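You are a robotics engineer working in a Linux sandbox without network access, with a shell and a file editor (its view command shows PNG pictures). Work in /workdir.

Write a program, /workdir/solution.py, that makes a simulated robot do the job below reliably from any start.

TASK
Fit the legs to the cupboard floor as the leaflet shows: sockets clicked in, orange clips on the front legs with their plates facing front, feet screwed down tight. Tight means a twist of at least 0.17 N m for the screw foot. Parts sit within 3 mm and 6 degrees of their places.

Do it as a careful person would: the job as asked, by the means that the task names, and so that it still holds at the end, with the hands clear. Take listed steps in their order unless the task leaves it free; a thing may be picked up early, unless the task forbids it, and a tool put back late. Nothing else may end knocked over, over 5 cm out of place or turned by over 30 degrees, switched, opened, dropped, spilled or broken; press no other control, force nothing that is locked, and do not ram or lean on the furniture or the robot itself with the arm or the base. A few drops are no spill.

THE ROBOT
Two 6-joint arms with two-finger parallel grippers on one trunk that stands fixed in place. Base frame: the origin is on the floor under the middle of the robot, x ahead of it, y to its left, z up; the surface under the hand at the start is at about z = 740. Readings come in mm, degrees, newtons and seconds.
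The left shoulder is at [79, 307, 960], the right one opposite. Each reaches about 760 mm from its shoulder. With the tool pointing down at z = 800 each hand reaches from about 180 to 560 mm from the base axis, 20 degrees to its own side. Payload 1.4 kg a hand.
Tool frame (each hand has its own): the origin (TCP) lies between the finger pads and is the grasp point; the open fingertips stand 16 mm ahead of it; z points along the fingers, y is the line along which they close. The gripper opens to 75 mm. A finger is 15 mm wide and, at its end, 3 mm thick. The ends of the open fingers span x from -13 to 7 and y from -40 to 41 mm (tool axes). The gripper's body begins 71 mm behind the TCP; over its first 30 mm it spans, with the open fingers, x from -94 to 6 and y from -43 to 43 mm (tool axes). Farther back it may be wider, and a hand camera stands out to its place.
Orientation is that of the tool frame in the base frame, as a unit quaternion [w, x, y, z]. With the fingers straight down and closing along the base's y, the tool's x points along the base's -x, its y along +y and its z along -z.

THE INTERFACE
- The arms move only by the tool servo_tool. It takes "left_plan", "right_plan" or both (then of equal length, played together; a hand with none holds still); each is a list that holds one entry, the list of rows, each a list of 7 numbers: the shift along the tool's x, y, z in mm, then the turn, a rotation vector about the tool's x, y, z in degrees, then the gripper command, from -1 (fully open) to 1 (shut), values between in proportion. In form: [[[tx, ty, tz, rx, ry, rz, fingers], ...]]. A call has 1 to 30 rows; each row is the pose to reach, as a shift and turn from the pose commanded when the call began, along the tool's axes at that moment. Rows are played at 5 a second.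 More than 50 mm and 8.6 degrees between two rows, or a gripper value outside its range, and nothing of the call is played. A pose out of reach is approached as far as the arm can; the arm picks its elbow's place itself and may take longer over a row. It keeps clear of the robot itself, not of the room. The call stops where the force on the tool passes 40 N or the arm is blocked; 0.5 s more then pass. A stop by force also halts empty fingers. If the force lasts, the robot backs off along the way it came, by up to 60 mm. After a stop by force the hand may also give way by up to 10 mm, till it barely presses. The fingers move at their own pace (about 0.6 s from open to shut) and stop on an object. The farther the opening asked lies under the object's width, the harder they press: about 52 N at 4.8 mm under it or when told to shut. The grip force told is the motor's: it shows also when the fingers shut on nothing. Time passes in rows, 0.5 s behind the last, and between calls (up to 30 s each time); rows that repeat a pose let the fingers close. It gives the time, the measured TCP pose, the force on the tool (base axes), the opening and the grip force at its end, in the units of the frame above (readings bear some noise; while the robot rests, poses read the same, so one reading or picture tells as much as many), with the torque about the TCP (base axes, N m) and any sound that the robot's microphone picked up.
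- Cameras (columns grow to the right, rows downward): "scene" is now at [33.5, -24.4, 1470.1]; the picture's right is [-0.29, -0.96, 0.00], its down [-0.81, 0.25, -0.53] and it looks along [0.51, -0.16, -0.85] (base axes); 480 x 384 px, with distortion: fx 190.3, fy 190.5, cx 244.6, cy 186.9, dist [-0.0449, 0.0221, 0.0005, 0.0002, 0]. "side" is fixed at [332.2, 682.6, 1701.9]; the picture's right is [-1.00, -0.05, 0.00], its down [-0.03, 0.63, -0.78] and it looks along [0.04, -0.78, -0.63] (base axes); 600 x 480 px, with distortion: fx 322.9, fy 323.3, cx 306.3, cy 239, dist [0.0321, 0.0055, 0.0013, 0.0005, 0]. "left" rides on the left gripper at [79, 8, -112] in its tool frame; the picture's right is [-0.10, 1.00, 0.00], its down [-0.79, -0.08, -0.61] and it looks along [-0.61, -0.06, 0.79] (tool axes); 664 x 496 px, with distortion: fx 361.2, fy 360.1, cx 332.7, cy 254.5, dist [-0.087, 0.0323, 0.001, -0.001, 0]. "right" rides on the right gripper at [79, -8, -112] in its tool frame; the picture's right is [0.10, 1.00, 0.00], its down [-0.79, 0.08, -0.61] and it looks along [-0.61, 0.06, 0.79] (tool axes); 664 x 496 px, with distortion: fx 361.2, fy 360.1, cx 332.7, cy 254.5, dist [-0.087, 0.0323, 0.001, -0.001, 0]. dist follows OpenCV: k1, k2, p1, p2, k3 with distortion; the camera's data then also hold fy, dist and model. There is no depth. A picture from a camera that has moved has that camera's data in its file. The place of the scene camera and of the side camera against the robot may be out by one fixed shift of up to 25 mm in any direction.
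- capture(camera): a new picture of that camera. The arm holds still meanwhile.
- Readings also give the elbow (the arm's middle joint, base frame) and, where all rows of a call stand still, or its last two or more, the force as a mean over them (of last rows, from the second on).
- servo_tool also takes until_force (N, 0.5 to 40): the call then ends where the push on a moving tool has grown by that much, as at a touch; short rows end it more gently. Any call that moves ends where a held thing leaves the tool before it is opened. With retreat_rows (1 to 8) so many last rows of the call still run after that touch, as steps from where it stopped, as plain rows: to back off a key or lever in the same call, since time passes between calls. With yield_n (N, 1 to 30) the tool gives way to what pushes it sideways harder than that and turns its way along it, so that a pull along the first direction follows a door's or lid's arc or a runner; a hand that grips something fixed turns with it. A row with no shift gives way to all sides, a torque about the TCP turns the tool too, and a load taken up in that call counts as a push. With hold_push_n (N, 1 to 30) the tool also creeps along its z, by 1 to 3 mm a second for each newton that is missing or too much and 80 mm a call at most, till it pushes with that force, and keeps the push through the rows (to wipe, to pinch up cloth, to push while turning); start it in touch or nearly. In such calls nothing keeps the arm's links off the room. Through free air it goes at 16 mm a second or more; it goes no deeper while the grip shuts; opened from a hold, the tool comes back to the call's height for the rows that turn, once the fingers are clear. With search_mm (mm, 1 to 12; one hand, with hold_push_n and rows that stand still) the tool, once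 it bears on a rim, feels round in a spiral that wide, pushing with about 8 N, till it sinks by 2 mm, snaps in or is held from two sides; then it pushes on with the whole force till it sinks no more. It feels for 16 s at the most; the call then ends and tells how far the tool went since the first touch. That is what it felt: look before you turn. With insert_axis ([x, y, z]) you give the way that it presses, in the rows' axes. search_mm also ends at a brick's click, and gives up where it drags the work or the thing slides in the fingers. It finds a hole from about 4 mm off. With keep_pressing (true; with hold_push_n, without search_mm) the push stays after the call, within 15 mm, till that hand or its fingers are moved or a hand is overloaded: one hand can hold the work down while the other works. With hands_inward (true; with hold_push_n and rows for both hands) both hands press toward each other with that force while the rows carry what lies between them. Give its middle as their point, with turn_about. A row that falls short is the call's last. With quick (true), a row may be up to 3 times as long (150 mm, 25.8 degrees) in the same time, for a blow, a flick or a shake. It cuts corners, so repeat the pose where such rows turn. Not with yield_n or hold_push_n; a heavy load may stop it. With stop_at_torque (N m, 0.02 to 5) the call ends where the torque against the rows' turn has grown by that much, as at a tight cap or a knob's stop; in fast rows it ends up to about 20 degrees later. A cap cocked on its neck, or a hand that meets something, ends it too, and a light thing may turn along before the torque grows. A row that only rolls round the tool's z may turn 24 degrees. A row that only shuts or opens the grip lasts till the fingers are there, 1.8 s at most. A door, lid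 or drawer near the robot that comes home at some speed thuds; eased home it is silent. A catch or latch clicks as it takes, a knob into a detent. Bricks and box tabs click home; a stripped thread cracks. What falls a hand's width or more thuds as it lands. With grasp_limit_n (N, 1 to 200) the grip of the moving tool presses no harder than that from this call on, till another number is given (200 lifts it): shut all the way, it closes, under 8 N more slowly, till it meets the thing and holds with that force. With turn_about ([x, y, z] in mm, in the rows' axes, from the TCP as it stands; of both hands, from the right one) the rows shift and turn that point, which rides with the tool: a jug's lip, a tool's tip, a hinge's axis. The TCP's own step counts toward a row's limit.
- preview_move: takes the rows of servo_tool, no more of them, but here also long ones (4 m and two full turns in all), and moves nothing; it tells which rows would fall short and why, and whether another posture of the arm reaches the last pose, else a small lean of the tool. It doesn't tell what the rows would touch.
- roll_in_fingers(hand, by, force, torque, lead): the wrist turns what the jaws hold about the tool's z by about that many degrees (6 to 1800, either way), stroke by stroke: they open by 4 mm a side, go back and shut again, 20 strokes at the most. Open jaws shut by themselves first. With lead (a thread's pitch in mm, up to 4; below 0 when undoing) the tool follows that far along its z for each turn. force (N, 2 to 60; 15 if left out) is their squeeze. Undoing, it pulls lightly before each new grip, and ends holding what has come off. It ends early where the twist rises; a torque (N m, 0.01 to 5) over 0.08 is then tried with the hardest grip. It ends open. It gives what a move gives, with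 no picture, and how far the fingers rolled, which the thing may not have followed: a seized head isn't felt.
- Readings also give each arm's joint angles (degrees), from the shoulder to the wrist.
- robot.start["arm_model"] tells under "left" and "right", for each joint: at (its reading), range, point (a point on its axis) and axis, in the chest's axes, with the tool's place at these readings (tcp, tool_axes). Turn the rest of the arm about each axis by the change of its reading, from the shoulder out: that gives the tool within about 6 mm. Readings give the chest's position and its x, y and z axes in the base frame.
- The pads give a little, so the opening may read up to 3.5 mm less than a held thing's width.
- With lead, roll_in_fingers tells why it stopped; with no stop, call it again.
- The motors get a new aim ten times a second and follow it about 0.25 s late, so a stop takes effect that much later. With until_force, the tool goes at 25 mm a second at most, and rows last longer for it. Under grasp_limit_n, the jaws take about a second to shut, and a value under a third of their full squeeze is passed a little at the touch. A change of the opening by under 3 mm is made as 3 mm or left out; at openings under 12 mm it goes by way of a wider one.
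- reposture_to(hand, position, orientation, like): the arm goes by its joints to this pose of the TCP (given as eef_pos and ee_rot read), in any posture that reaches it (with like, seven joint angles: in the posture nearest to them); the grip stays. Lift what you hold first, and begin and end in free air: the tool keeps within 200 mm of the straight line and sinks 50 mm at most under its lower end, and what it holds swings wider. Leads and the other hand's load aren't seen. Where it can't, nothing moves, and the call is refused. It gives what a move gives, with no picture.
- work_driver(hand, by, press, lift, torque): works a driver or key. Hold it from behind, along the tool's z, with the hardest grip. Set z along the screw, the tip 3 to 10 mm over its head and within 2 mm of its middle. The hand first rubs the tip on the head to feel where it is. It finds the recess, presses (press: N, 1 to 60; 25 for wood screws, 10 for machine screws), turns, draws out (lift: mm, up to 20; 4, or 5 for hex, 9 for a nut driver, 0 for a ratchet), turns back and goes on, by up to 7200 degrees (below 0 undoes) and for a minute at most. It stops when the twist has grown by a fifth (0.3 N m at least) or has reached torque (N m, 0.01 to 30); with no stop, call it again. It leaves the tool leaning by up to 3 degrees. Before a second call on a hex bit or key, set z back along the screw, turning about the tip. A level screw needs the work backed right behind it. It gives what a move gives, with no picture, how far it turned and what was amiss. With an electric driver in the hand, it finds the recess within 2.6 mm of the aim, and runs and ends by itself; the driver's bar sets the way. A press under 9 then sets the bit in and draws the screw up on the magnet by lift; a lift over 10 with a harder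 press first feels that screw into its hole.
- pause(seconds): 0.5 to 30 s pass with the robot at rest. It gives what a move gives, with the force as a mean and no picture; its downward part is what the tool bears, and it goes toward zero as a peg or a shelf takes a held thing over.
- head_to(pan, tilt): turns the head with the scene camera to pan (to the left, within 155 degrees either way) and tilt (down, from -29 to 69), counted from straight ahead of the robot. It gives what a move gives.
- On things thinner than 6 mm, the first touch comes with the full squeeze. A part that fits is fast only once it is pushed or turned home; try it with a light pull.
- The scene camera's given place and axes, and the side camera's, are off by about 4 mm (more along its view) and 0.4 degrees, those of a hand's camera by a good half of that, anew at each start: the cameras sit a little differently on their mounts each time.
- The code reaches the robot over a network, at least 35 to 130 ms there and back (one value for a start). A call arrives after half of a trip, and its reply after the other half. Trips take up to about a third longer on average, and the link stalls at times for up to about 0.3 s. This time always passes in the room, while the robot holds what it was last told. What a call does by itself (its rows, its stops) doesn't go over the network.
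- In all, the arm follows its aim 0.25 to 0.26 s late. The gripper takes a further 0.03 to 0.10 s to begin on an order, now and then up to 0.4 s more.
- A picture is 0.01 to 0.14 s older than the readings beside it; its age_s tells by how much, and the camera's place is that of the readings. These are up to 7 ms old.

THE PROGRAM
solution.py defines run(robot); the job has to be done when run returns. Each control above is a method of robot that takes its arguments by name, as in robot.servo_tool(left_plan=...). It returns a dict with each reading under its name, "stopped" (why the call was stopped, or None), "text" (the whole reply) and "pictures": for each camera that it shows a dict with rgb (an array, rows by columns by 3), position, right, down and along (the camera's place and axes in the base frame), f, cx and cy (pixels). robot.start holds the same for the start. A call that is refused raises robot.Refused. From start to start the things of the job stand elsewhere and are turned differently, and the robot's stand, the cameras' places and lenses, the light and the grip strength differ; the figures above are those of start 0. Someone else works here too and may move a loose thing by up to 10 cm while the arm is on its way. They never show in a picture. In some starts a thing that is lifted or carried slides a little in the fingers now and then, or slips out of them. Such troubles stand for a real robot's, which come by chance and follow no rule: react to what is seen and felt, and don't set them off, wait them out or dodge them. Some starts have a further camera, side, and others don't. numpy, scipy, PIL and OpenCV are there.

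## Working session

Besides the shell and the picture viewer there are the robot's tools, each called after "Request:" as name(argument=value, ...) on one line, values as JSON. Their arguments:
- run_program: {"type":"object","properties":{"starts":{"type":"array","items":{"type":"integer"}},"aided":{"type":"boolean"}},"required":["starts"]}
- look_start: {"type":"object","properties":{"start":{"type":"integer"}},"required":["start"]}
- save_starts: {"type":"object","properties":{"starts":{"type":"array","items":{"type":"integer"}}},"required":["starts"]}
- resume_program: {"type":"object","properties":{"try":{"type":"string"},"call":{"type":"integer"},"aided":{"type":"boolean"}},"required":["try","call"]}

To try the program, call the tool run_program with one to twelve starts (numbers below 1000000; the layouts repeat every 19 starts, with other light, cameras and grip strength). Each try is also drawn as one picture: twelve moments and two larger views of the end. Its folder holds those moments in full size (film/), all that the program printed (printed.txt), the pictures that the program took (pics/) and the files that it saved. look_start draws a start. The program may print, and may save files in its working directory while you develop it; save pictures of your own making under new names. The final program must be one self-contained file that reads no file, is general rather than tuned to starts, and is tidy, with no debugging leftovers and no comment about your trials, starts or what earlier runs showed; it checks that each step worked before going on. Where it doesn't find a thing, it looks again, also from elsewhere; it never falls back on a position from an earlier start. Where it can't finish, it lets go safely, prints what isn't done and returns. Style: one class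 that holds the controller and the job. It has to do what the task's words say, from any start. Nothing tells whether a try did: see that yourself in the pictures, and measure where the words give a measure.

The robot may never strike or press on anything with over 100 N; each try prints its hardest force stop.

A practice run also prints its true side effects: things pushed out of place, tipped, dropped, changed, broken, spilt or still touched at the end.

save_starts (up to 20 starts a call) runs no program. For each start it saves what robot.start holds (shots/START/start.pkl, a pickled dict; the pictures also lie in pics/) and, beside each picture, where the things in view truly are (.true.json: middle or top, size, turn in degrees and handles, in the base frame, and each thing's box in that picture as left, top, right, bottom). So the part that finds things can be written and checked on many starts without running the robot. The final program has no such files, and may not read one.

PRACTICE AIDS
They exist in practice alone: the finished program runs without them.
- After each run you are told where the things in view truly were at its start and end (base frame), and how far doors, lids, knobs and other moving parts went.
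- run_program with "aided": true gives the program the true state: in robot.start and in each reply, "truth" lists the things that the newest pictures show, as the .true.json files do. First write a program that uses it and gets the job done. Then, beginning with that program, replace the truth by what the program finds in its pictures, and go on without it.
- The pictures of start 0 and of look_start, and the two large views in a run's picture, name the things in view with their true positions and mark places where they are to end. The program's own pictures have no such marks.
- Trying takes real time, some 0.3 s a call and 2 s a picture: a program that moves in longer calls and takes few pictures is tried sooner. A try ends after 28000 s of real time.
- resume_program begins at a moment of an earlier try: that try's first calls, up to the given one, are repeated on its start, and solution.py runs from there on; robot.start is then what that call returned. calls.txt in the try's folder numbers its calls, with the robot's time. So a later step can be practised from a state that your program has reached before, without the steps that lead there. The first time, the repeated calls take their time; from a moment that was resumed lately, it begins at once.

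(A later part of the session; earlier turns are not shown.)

View /workdir/tmp/a.png

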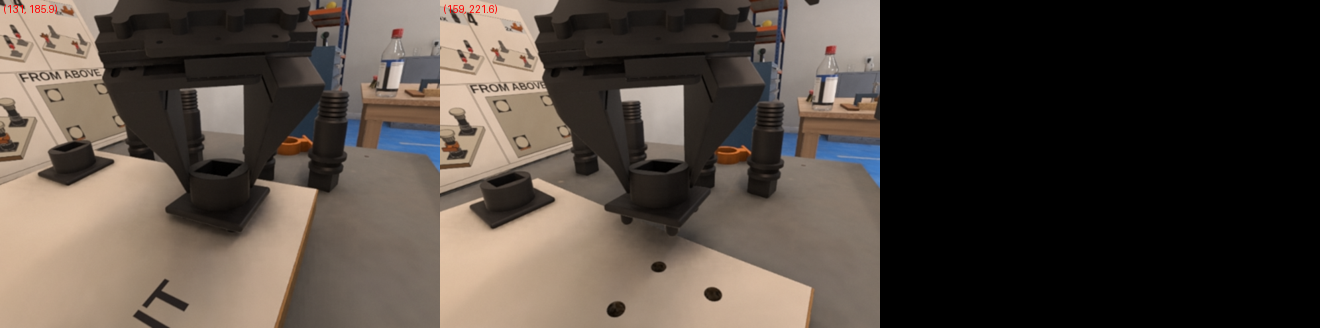

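Request:
run_program(starts=[205,206,208,201], aided=true)

```text
start 205: the program ran to its end; ended at 1070 s after 722 calls; force stops 0; side effects: none; picture: runs/032_start205/film.png
truly, at the start (base frame, mm): cupboard floor middle [420.0, -8.0, 749.0], turned -89.0 degrees; cabinet leg middle [293.0, -226.0, 786.0], turned -106.0 degrees; cabinet leg middle [356.0, -213.0, 786.0], turned -117.0 degrees; cabinet leg middle [448.0, -223.0, 786.0], turned -72.0 degrees; cabinet leg middle [508.0, -196.0, 786.0], turned -94.0 degrees; plinth clip middle [346.0, -317.0, 748.0], turned -63.0 degrees; plinth clip middle [515.0, -291.0, 748.0], turned -119.0 degrees; leg socket middle [257.0, 215.0, 757.0], turned -69.0 degrees; screw foot middle [265.0, 321.0, 756.0], turned -16.0 degrees; leg socket middle [349.0, 208.0, 757.0], turned -97.0 degrees; screw foot middle [348.0, 294.0, 756.0], turned 147.0 degrees; leg socket middle [440.0, 223.0, 757.0], turned 114.0 degrees; screw foot middle [498.0, 309.0, 756.0], turned -77.0 degrees; leg socket middle [607.0, 189.0, 757.0], turned -47.0 degrees; screw foot middle [635.0, 307.0, 756.0], turned 165.0 degrees; star knob middle [336.0, 490.0, 832.0], turned -90.0 degrees
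truly, at the end (base frame, mm): cupboard floor middle [420.0, -8.0, 749.0], turned -89.0 degrees; cabinet leg middle [347.0, -115.0, 809.0], turned -180.0 degrees; cabinet leg middle [343.0, 95.0, 809.0], turned -90.0 degrees; cabinet leg middle [507.0, -112.0, 809.0], turned -90.0 degrees; cabinet leg middle [503.0, 98.0, 809.0], turned -90.0 degrees; plinth clip middle [334.0, 95.0, 807.0], turned -89.0 degrees; plinth clip middle [339.0, -115.0, 807.0], turned -88.0 degrees; leg socket middle [343.0, 95.0, 765.0], turned 1.0 degrees; screw foot middle [503.0, 98.0, 848.0], turned -129.0 degrees; leg socket middle [507.0, -112.0, 766.0], turned -179.0 degrees; screw foot middle [343.0, 95.0, 848.0], turned 108.0 degrees; leg socket middle [503.0, 98.0, 765.0], turned 91.0 degrees; screw foot middle [347.0, -115.0, 848.0], turned -133.0 degrees; leg socket middle [347.0, -115.0, 765.0], turned -89.0 degrees; screw foot middle [507.0, -112.0, 848.0], turned 127.0 degrees; star knob middle [336.0, 490.0, 832.0], turned -90.0 degrees
All legs are fitted.

start 206: the program ran to its end; ended at 1097 s after 749 calls; force stops 0; side effects: none; picture: runs/032_start206/film.png
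truly, at the start (base frame, mm): cupboard floor middle [480.0, 24.0, 749.0], turned -93.0 degrees; cabinet leg middle [346.0, -190.0, 786.0], turned -81.0 degrees; cabinet leg middle [456.0, -179.0, 786.0], turned -87.0 degrees; cabinet leg middle [540.0, -172.0, 786.0], turned -75.0 degrees; cabinet leg middle [605.0, -210.0, 786.0], turned -100.0 degrees; plinth clip middle [435.0, -263.0, 748.0], turned -55.0 degrees; plinth clip middle [541.0, -241.0, 748.0], turned -111.0 degrees; leg socket middle [354.0, 229.0, 757.0], turned -96.0 degrees; screw foot middle [334.0, 321.0, 756.0], turned -86.0 degrees; leg socket middle [457.0, 245.0, 757.0], turned 171.0 degrees; screw foot middle [365.0, 387.0, 756.0], turned 31.0 degrees; leg socket middle [539.0, 227.0, 757.0], turned -94.0 degrees; screw foot middle [532.0, 363.0, 756.0], turned 13.0 degrees; leg socket middle [658.0, 257.0, 757.0], turned -50.0 degrees; screw foot middle [637.0, 354.0, 756.0], turned -131.0 degrees; star knob middle [436.0, 540.0, 832.0], turned -90.0 degrees
truly, at the end (base frame, mm): cupboard floor middle [480.0, 24.0, 749.0], turned -93.0 degrees; cabinet leg middle [570.0, 125.0, 809.0], turned -3.0 degrees; cabinet leg middle [400.0, -77.0, 809.0], turned -94.0 degrees; cabinet leg middle [410.0, 133.0, 809.0], turned -4.0 degrees; cabinet leg middle [559.0, -85.0, 809.0], turned -94.0 degrees; plinth clip middle [392.0, -77.0, 807.0], turned -93.0 degrees; plinth clip middle [402.0, 133.0, 807.0], turned -94.0 degrees; leg socket middle [410.0, 133.0, 765.0], turned -93.0 degrees; screw foot middle [410.0, 133.0, 848.0], turned -118.0 degrees; leg socket middle [400.0, -77.0, 765.0], turned 87.0 degrees; screw foot middle [570.0, 125.0, 848.0], turned -72.0 degrees; leg socket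 middle [570.0, 125.0, 765.0], turned -93.0 degrees; screw foot middle [400.0, -77.0, 848.0], turned -39.0 degrees; leg socket middle [559.0, -85.0, 766.0], turned -93.0 degrees; screw foot middle [560.0, -85.0, 848.0], turned 178.0 degrees; star knob middle [436.0, 540.0, 832.0], turned -90.0 degrees
All legs are fitted.

start 208: the program ran to its end; ended at 1289 s after 939 calls; force stops 0; side effects: none; picture: runs/032_start208/film.png
truly, at the start (base frame, mm): cupboard floor middle [487.0, -20.0, 749.0], turned -88.0 degrees; cabinet leg middle [359.0, -214.0, 786.0], turned -85.0 degrees; cabinet leg middle [460.0, -218.0, 786.0], turned -91.0 degrees; cabinet leg middle [541.0, -221.0, 786.0], turned -78.0 degrees; cabinet leg middle [603.0, -216.0, 786.0], turned -50.0 degrees; plinth clip middle [348.0, -292.0, 748.0], turned -40.0 degrees; plinth clip middle [601.0, -296.0, 748.0], turned -123.0 degrees; leg socket middle [340.0, 224.0, 757.0], turned -108.0 degrees; screw foot middle [359.0, 312.0, 756.0], turned 20.0 degrees; leg socket middle [430.0, 199.0, 757.0], turned -91.0 degrees; screw foot middle [448.0, 272.0, 756.0], turned -93.0 degrees; leg socket middle [506.0, 197.0, 757.0], turned -90.0 degrees; screw foot middle [509.0, 345.0, 756.0], turned -97.0 degrees; leg socket middle [601.0, 184.0, 757.0], turned -177.0 degrees; screw foot middle [598.0, 289.0, 756.0], turned -67.0 degrees; star knob middle [436.0, 490.0, 832.0], turned -90.0 degrees
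truly, at the end (base frame, mm): cupboard floor middle [489.0, -21.0, 749.0], turned -88.0 degrees; cabinet leg middle [570.0, 87.0, 809.0], turned -89.0 degrees; cabinet leg middle [416.0, -128.0, 809.0], turned -90.0 degrees; cabinet leg middle [576.0, -123.0, 809.0], turned -89.0 degrees; cabinet leg middle [410.0, 82.0, 809.0], turned 0.0 degrees; plinth clip middle [408.0, -128.0, 807.0], turned -88.0 degrees; plinth clip middle [403.0, 81.0, 807.0], turned -79.0 degrees; leg socket middle [576.0, -123.0, 766.0], turned -178.0 degrees; screw foot middle [410.0, 82.0, 848.0], turned -17.0 degrees; leg socket middle [410.0, 82.0, 765.0], turned -88.0 degrees; screw foot middle [416.0, -128.0, 848.0], turned -133.0 degrees; leg socket middle [416.0, -128.0, 765.0], turned -88.0 degrees; screw foot middle [576.0, -123.0, 848.0], turned -108.0 degrees; leg socket middle [570.0, 86.0, 766.0], turned -178.0 degrees; screw foot middle [570.0, 87.0, 848.0], turned -91.0 degrees; star knob middle [436.0, 490.0, 832.0], turned -90.0 degrees
Trying again: the foot would not go in.
All legs are fitted.

start 201: the program ran to its end; ended at 1416 s after 934 calls; force stops 1, the hardest at 45 N; side effects: none; picture: runs/032_start201/film.png
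truly, at the start (base frame, mm): cupboard floor middle [453.0, 27.0, 749.0], turned 7.0 degrees; cabinet leg middle [274.0, -181.0, 786.0], turned -76.0 degrees; cabinet leg middle [379.0, -175.0, 786.0], turned -86.0 degrees; cabinet leg middle [481.0, -167.0, 786.0], turned -78.0 degrees; cabinet leg middle [588.0, -170.0, 786.0], turned -84.0 degrees; plinth clip middle [388.0, -246.0, 748.0], turned -96.0 degrees; plinth clip middle [548.0, -242.0, 748.0], turned -106.0 degrees; leg socket middle [277.0, 225.0, 757.0], turned -94.0 degrees; screw foot middle [328.0, 310.0, 756.0], turned -150.0 degrees; leg socket middle [410.0, 246.0, 757.0], turned -91.0 degrees; screw foot middle [605.0, 396.0, 756.0], turned -19.0 degrees; leg socket middle [497.0, 265.0, 757.0], turned -83.0 degrees; screw foot middle [526.0, 377.0, 756.0], turned -78.0 degrees; leg socket middle [574.0, 249.0, 757.0], turned -88.0 degrees; screw foot middle [672.0, 277.0, 756.0], turned -58.0 degrees; star knob middle [386.0, 540.0, 832.0], turned -90.0 degrees
truly, at the end (base frame, mm): cupboard floor middle [396.0, 6.0, 749.0], turned -2.0 degrees; cabinet leg middle [504.0, 87.0, 809.0], turned -3.0 degrees; cabinet leg middle [289.0, -65.0, 809.0], turned -93.0 degrees; cabinet leg middle [294.0, 94.0, 809.0], turned -3.0 degrees; cabinet leg middle [499.0, -73.0, 809.0], turned -94.0 degrees; plinth clip middle [289.0, -73.0, 807.0], turned -1.0 degrees; plinth clip middle [498.0, -81.0, 807.0], turned -3.0 degrees; leg socket middle [499.0, -73.0, 765.0], turned 178.0 degrees; screw foot middle [294.0, 94.0, 848.0], turned 168.0 degrees; leg socket middle [289.0, -65.0, 765.0], turned 178.0 degrees; screw foot middle [504.0, 87.0, 848.0], turned -56.0 degrees; leg socket middle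 [294.0, 94.0, 766.0], turned -92.0 degrees; screw foot middle [289.0, -65.0, 848.0], turned -139.0 degrees; leg socket middle [504.0, 87.0, 765.0], turned -92.0 degrees; screw foot middle [499.0, -73.0, 848.0], turned -101.0 degrees; star knob middle [386.0, 540.0, 832.0], turned -90.0 degrees
Trying again: the fingers missed a socket.
Trying again: the socket would not go in.
Trying again: a socket is not where it was.
All legs are fitted.
```

```bash
cd /workdir; wc -l src/*; cat runs/032_start201/log.txt | cut -c1-220 | head -150
```

```text
  172 src/a_geom.py
  162 src/b_parts.py
  230 src/c_vision.py
  732 src/d_robot.py
  502 src/e_job.py
 1798 total
   measure p1 r sup 0.91 n 137 surprise 1.5 [-0.1  0.1 -2.  -0.   0.4 -0.1]
   measure p1 r sup 1.00 n 267 surprise 0.5 [-4.9 -1.6  0.5 -0.4  0.7  1.2]
   measure p1 r sup 0.72 n 372 surprise 0.5 [-4.9 -1.6  0.5 -0.4  0.7  1.2]
   measure p1 r sup 1.00 n 267 surprise 0.5 [ 4.9  1.6  0.5  0.4 -0.7  1.2]
   measure p1 r sup 1.00 n 369 surprise 0.6 [ 4.9  1.5  0.4  0.5 -0.8  1.2]
   measure p1 r sup 0.50 n 239 surprise 4.9 [ -4.4   8.1 -19.1   9.7   2.9  -0.8]
   measure p1 r sup 0.45 n 327 surprise 4.8 [ -5.    5.8 -21.8   9.7   2.9  -0.8]
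   measure p1 r sup 0.51 n 239 surprise 5.3 [  4.5  -6.5 -19.2 -10.4  -3.   -0.9]
   measure p1 r sup 0.40 n 323 surprise 4.3 [  5.1  -7.5 -22.7  -8.7  -2.6  -0.6]
   measure p1 r sup 0.57 n 237 surprise 9.5 [ -2.8   5.1 -26.3  10.8  -0.8   0.2]
   measure p1 r sup 0.43 n 321 surprise 7.1 [ -2.    0.3 -17.2   8.3  -0.4   0.5]
   measure p1 r sup 0.57 n 237 surprise 9.5 [  2.7  -4.6 -26.  -10.9   0.9   0.2]
   measure p1 r sup 0.41 n 320 surprise 9.2 [  2.7  -4.4 -25.1 -10.5   0.8   0.2]
   measure p1 r sup 0.67 n 264 surprise 6.8 [  8.8  -5.  -11.5   9.6  -9.9  -0.1]
   measure p1 r sup 0.51 n 350 surprise 6.6 [  8.6  -3.5   0.3   9.  -10.3  -0.3]
   measure p1 r sup 0.68 n 264 surprise 6.7 [ -8.6   4.9 -12.1  -9.5   9.7  -0. ]
   measure p1 r sup 0.53 n 347 surprise 6.6 [-8.4  2.6 -3.7 -8.9 10.5 -0.4]
   measure p1 r sup 0.65 n 274 surprise 3.6 [ 9.7 -2.4 22.1  7.3  0.6  1.4]
   measure p1 r sup 0.48 n 369 surprise 3.7 [ 9.7 -3.6 26.3  7.2  0.6  1.2]
   measure p1 r sup 0.65 n 273 surprise 3.6 [-9.7  2.4 22.1 -7.3 -0.6  1.4]
   measure p1 r sup 0.51 n 370 surprise 3.5 [-9.6  3.9 27.2 -6.9 -0.6  1.2]
   measure p2 r sup 0.99 n 434 surprise 2.3 [-2.1  3.1  0.3  0.4  0.1  0.1]
   measure p3 r sup 0.99 n 317 surprise 1.0 [ 0.1 -1.2 -0.8 -0.1 -0.  -0.1]
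   measure p4 r sup 1.00 n 363 surprise 2.7 [-1.8  1.4 -1.7 -0.1  0.4  0.2]
   measure p5 r sup 1.00 n 185 surprise 1.4 [-1.1  2.3  1.   0.2  0.1  0.1]
SHELF [453.2  24.5   7.4] ([453.0, 27.0, 749.0], 7.0, 0)
   measure p6 r sup 0.99 n 187 surprise 1.7 [-0.5 -1.2 -2.4 -0.2  0.1  0. ]
   measure p7 r sup 0.90 n 219 surprise 1.5 [-1.3  3.1  1.3  0.2  0.1  0.1]
   measure p8 r sup 0.00 n 0 surprise 0.0 [0. 0. 0. 0. 0. 0.]
   measure p9 r sup 1.00 n 79 surprise 1.1 [-1.   1.6 -0.   0.   0.   0.1]
   measure p10 r sup 1.00 n 250 surprise 1.1 [ 0.1  0.8 -0.   0.  -0.   0.1]
   measure p11 r sup 1.00 n 224 surprise 1.7 [-2.6  1.4 -0.6  0.1  0.2  0.2]
   measure p12 l sup 0.89 n 149 surprise 1.0 [-0.7  0.5  0.7  0.2  0.2 -0. ]
   measure p12 l sup 1.00 n 277 surprise 3.6 [-32.7  10.1 -21.3   2.1   5.8  -5.6]
   measure p12 l sup 1.00 n 389 surprise 3.6 [-32.8  10.1 -21.2   2.2   5.8  -5.6]
   measure p12 l sup 1.00 n 277 surprise 3.6 [-32.7  10.1 -21.3   2.1   5.8  -5.6]
   measure p12 l sup 1.00 n 389 surprise 3.6 [-32.8  10.1 -21.2   2.2   5.8  -5.6]
   measure p12 l sup 0.08 n 285 surprise 23.2 [-11.8  66.5  -3.4  -8.2  14.9 -21.7]
   measure p12 l sup 0.14 n 391 surprise 5.9 [-33.3  75.   -5.7   5.2   6.7  -1.9]
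   measure p12 l sup 0.30 n 288 surprise 12.5 [-67.7  71.1  30.6  -4.1   6.2 -11.5]
   measure p12 l sup 0.26 n 406 surprise 12.6 [-68.8  68.1  40.5  -2.8   9.1 -10.3]
   measure p12 l sup 0.24 n 284 surprise 7.5 [-23.5  15.4   3.5   8.   -3.3   1.8]
   measure p12 l sup 0.24 n 393 surprise 4.9 [-26.7  14.7  -2.7   6.1  -1.   -0.3]
   measure p13 l sup 1.00 n 390 surprise 1.8 [-0.4 -2.8 -1.  -0.3  0.2 -0. ]
   measure p14 l sup 1.00 n 396 surprise 1.9 [ 2.7  0.4  0.  -0.  -0.1  0.3]
   measure p15 l sup 0.98 n 361 surprise 1.2 [-0.8 -0.4 -0.2  0.1  0.1 -0.2]
   measure p16 l sup 1.00 n 146 surprise 0.9 [-0.7 -1.2 -0.2 -0.1  0.1 -0.1]
SHELF [455.8  23.1   6.6] ([453.0, 27.0, 749.0], 7.0, 0)
   measure p17 l sup 1.00 n 225 surprise 1.8 [ 1.9  2.2  0.4  0.1 -0.2  0.2]
   measure p18 l sup 1.00 n 243 surprise 1.2 [ 2.6  0.9  0.6  0.1 -0.3  0.2]
   measure p19 l sup 1.00 n 17 surprise 0.2 [-0.1  0.2 -0.2  0.   0.   0. ]
   measure p20 l sup 1.00 n 50 surprise 1.4 [-1.5 -1.8  0.4 -0.1  0.1 -0.1]
   measure p21 l sup 1.00 n 264 surprise 0.9 [-0.2 -0.7  0.4 -0.1 -0.   0. ]
   measure p22 l sup 1.00 n 282 surprise 2.2 [-0.9 -1.6 -0.3 -0.  -0.  -0.1]
FOUND leg [([275.0, -182.0], 14, 0), ([381.0, -179.0], 94, 0), ([484.0, -173.0], 12, 0), ([588.0, -177.0], 8, 0)] 0.9s 
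FOUND socket [([282.0, 225.0], -5, 0), ([503.0, 263.0], 6, 0), ([581.0, 247.0], 1, 0), ([416.0, 244.0], 88, 0)] 0.6s 
FOUND clip [([556.0, -248.0], -106, 0), ([397.0, -251.0], -97, 0)] 1.5s 
FOUND foot [([679.0, 274.0], 0, 0), ([532.0, 374.0], 0, 0), ([612.0, 392.0], 0, 0), ([333.0, 308.0], 0, 0)] 0.1s 
leaflet [(array([779.5, -56.8, 740. ]), -102)] 0.8s
survey True floor [455.6  23.2   6.7] jig [386.2 394.8] 
 [  1.1  -0.6   0.4  -4.8   3.4   5.5 -11.3  -1.2   1.4  -0.3  -0.4   0.8  -0.5  -0.8  -0.1  -0.2   0.    0.    0.    0.6   1. ] 
 [-0.9  0.2 -0.1  1.1 -0.3 -0.4  3.2  1.7 -0.8 -0.  -0.7  0.2 -0.1  2.   0.1 -0.2  0.1  0.   0.   0.7  1.1] 13.9s
CHECKPOINT 55 75.5 socket
PLAN socket [416.1 244.4] left 22.5 -20 -> 0 cost 1.2 3.0s
   locate p23 socket 0 sup 0.87 n 197 [ 0.3 -0.5  0. ] 0.1 true ([410.0, 246.0, 757.0], -91.0, 0)
  #59 t=94.7 servo l {'until_force': 16} F [-2.8, -0.9, 1.0] Tz 0.08 w 61.9 0.1 | 
   settle True [-0.   0.8 -0.2] [ 0.  -0.  -0.2]  # 59
  #60 t=96.2 servo l {'grasp_limit_n': 200} F [0.8, 0.3, 0.8] Tz -0.01 w 36.8 50.1 | 
   held p24 sup 0.75/3 n 132 [-1.4  0.   0.9 -0.1  0.1  0.   0.4]
PICKED left socket w 36.8 # 62 97.6
   held p25 sup 0.96/1 n 158 [ 0.3 -0.1 -0.5  0.1  0.3 -0.  -0.4]
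   measure p25 l sup 0.99 n 361 surprise 2.4 [ 1.2 -0.5  0.7 -0.   0.1  0. ]
   settle True [-0.3 -0.1  1. ] [0.  0.2 0.3] rel [-0.4  0.1 16. ] yaw -0.3 tilt 0.2 # 66
   held p26 sup 0.85/3 n 164 [-0.1 -0.   0.   0.   0.1 -0.   0. ]
   measure p26 l sup 0.99 n 332 surprise 2.4 [-0.5  0.5 -0.   0.1  0.1 -0.1]
   settle True [0.1 0.2 0.3] [-0.3  0.   0. ] rel [ 0.3  0.2 12.3] yaw 0.1 tilt 0.3 # 73
  #74 t=110.8 servo l {'until_force': 22} F [-2.5, 3.7, 1.8] Tz -0.03 w 36.8 50.0 | stopped in row 7 (left hand): the force on the tool changed by as much as was asked; the commanded pose now lies on the row's line, as f
  PUSH 22 rel [-0.7  0.1 10.1] yaw -0.1 tilt 0.3 None # 74
   settle True [0.2 0.2 0.6] [ 0.  -0.1 -0. ] rel [-0.2 -0.3 12.6] yaw 0.0 tilt 0.1 # 78
  #79 t=116.9 servo l {'until_force': 22} F [3.6, -2.1, 4.5] Tz -0.02 w 36.8 49.7 | heard: snap stopped in row 10 (left hand): the force on the tool changed by as much as was asked; the commanded pose now lies on the row
  PUSH 22 rel [-1.5 -0.4  0.1] yaw -0.3 tilt 0.1 snap # 79
   measure p27 l sup 1.00 n 340 surprise 1.8 [-0.6 -0.1  0.8 -0.1 -0.  -0.1]
  INSPECT p27 socket 0 True sup 1.00 n 201 [-0.4 -0.6  0.2  0.1  0.3  0.2] z 0.2 yaw -0.1 true ([358.0, -62.0, 766.0], -173.0, 0) 7.0
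CHECKPOINT 82 119.1 socket
PLAN socket [503.1 263.3] left -15.0 -20 -> 2 cost 1.2 1.7s
   locate p28 socket 0 sup 0.94 n 181 [-0.8 -2.2  0. ] -0.3 true ([497.0, 265.0, 757.0], -83.0, 0)
  #86 t=128.5 servo l {'until_force': 16} F [0.6, 0.7, 2.1] Tz 0.01 w 61.7 0.0 | 
  #87 t=129.3 servo l {'until_force': 16} F [1.8, 0.2, -0.9] Tz -0.07 w 61.7 0.2 | 
   settle True [-0.2 -0.1 -0.9] [-0.1 -0.   0.1]  # 87
  #88 t=130.5 servo l {'grasp_limit_n': 200} F [1.3, -0.1, -0.4] Tz 0.0 w 36.8 50.3 | 
   held p29 sup 0.80/3 n 122 [-1.5 -0.2  1.4  0.1  0.2 -0.  -0. ]
PICKED left socket w 36.8 # 90 131.9
   held p30 sup 0.95/1 n 178 [ 0.3  0.1 -0.4 -0.1  0.1  0.   0.3]
   measure p30 l sup 0.99 n 489 surprise 1.1 [-0.3 -0.  -0.   0.1  0.1 -0.1]
   settle True [ 0.5  0.2 -0.4] [-0.1  0.1  0. ] rel [ 0.5  0.2 14.6] yaw 0.0 tilt 0.2 # 93
   held p31 sup 0.96/1 n 176 [-0.2  0.   0.1  0.   0.1 -0.  -0.2]
   measure p31 l sup 0.99 n 435 surprise 2.2 [-0.6 -0.4  0.   0.   0.  -0.1]
   settle True [ 0.4 -0.1 -0.1] [ 0.2 -0.   0.1] rel [ 0.4 -0.2 11.9] yaw -0.2 tilt 0.1 # 97
  #98 t=141.7 servo l {'until_force': 22} F [-2.8, 1.8, 2.9] Tz -0.02 w 36.8 50.2 | heard: snap stopped in row 8 (left hand): the force on the tool changed by as much as was asked; the commanded pose now lies on the row'
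  PUSH 22 rel [ 0.5  0.3 -0.5] yaw 0.0 tilt 0.2 snap # 98
   measure p32 l sup 0.99 n 408 surprise 2.8 [ 0.9  1.   0.5  0.  -0.   0.3]
  INSPECT p32 socket 2 True sup 1.00 n 200 [ 0.1 -0.1 -0.5  0.1 -0.1 -0. ] z -0.5 yaw -0.0 true ([338.0, 97.0, 766.0], -83.0, 0) 7.0
CHECKPOINT 101 143.9 socket
PLAN socket [580.7 246.8] left -15.0 -25 -> 3 cost 1.8 0.5s
   locate p33 socket 0 sup 0.91 n 198 [ 1.  -4.1  0. ] -0.4 true ([574.0, 249.0, 757.0], -88.0, 0)
  #105 t=151.8 servo l {'until_force': 16} F [0.9, 0.4, 1.7] Tz 0.0 w 61.7 0.1 | 
   settle True [-0.3 -0.6  1.5] [-0.1  0.2  0.3]  # 105
  #106 t=153.3 servo l {'grasp_limit_n': 200} F [4.1, -0.2, 2.9] Tz 0.01 w 36.5 49.9 | 
   held p34 sup 0.81/3 n 177 [ 1.2 -0.2  0.3  0.1 -0.1 -0.  -0.1]
PICKED left socket w 36.5 # 108 154.7
   held p35 sup 0.93/1 n 177 [ 0.2  0.1 -0.3 -0.  -0.   0.   0.1]
   measure p35 l sup 1.00 n 329 surprise 1.6 [ 1.4 -0.2 -0.1 -0.1 -0.1  0.1]
   settle True [ 0.1 -0.5 -0.2] [-0.2  0.1  0.2] rel [ 0.  -0.3 14.8] yaw -0.1 tilt 0.4 # 111
   held p36 sup 0.93/1 n 176 [-0.1  0.   0.1  0.   0.1 -0.   0. ]
   measure p36 l sup 1.00 n 320 surprise 2.7 [-0.5 -0.5 -0.9  0.   0.  -0.1]
   settle True [-0.4  0.6 -0.1] [-0.1 -0.1 -0.1] rel [-0.3  0.6 12. ] yaw 0.1 tilt 0.1 # 118
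  #119 t=166.8 servo l {'until_force': 22} F [1.1, -0.6, 3.1] Tz -0.02 w 36.3 49.9 | heard: snap stopped in row 11 (left hand): the force on the tool changed by as much as was asked; the commanded pose now lies on the ro
  PUSH 22 rel [ 0.3 -0.3  0.1] yaw -0.2 tilt 0.4 snap # 119
   measure p37 l sup 1.00 n 313 surprise 2.1 [ 0.9  0.5  1.  -0.1 -0.1  0. ]
  INSPECT p37 socket 3 True sup 1.00 n 203 [ 0.   0.2  0.2  0.  -0.2  0.1] z 0.2 yaw -0.1 true ([546.0, 124.0, 766.0], -83.0, 1) 7.0
CHECKPOINT 122 169.0 socket
PLAN socket [282.2 224.6] right 82.5 -30 -> 1 cost 2.7 0.2s
   locate p38 socket 0 sup 0.85 n 204 [2.7 2.2 0. ] -0.4 true ([277.0, 225.0, 757.0], -94.0, 0)
  #128 t=185.4 servo r {'until_force': 16} F [-0.6, -0.8, 0.8] Tz -0.01 w 61.9 0.1 | 
  #129 t=186.3 servo r {'until_force': 16} F [0.7, -0.4, 1.0] Tz -0.04 w 61.9 0.0 | 
   settle True [-0.1 -0.5 -0.9] [-0.2  0.  -0.1]  # 129
  #130 t=187.8 servo r {'grasp_limit_n': 200} F [-0.3, -1.3, 0.1] Tz -0.01 w 50.6 49.6 | 
SETBACK the fingers missed a socket # 131 p 38 188.6
CHECKPOINT 132 189.8 socket
   measure p39 l sup 0.97 n 143 surprise 0.6 [-0.8 -0.2 -0.5  0.   0.1 -0.1]
   measure p40 l sup 0.99 n 424 surprise 1.2 [-0.5 -0.4 -0.7  0.1 -0.  -0.1]
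   measure p41 l sup 0.99 n 394 surprise 1.5 [-0.9  0.6 -1.2  0.1  0.1  0.1]
FOUND socket [([284.0, 224.0], -6, 0)] 5.5s [([546.0, 124.0, 766.0], 1)]
SEARCHED socket missing 0 6.1s
PLAN socket [283.9 224.4] right 112.5 -35 -> 1 cost 4.9 0.3s
   locate p42 socket 0 sup 0.88 n 208 [-0.6  3.4  0. ] -0.7 true ([279.0, 225.0, 757.0], -95.0, 0)
  #150 t=230.4 servo r {'until_force': 16} F [-0.3, -0.6, 1.5] Tz 0.02 w 61.7 0.2 | 
   settle True [ 0.3 -0.1  1.2] [-0.  -0.2 -0.2]  # 150
  #151 t=231.6 servo r {'grasp_limit_n': 200} F [2.1, 3.7, 1.9] Tz 0.0 w 36.5 49.8 | 
   held p43 sup 0.86/3 n 175 [ 0.5 -0.1 -3.9 -0.1 -0.3  0.1 -0.3]
PICKED right socket w 36.5 # 153 233.1
   held p44 sup 0.91/1 n 176 [ 0.8  0.  -0.9 -0.   0.   0.   0.7]
   measure p44 r sup 0.90 n 390 surprise 1.5 [-0.4 -0.2  1.1  0.1  0.  -0.1]
   settle True [ 0.5 -0.1  0.7] [ 0.1 -0.1  0.1] rel [ 0.6 -0.2 15.7] yaw -0.1 tilt 0.2 # 157
   held p45 sup 0.94/1 n 176 [-0.1 -0.1  0.1 -0.1  0.5  0.   0.1]
   measure p45 r sup 0.93 n 390 surprise 3.2 [-0.8  1.2 -0.1 -0.1  0.1 -0. ]
   settle True [-0.3  0.1  1.3] [-0.  -0.  -0.2] rel [-0.2  0.1 13.3] yaw 0.2 tilt 0.1 # 164
  #165 t=248.5 servo r {'until_force': 22} F [-0.7, -1.0, 1.5] Tz 0.03 w 36.5 49.5 | stopped in row 13 (right hand): the force on the tool changed by as much as was asked; the commanded pose now lies on the row's line, a
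  PUSH 22 rel [30.2 14.3  9.9] yaw 0.6 tilt 7.4 snap # 165
   settle True [ 1.  -0.1  0.1] [ 0.1 -0.3  0.2] rel [ 1.5 -0.1 12.1] yaw -0.2 tilt 0.3 # 172
```

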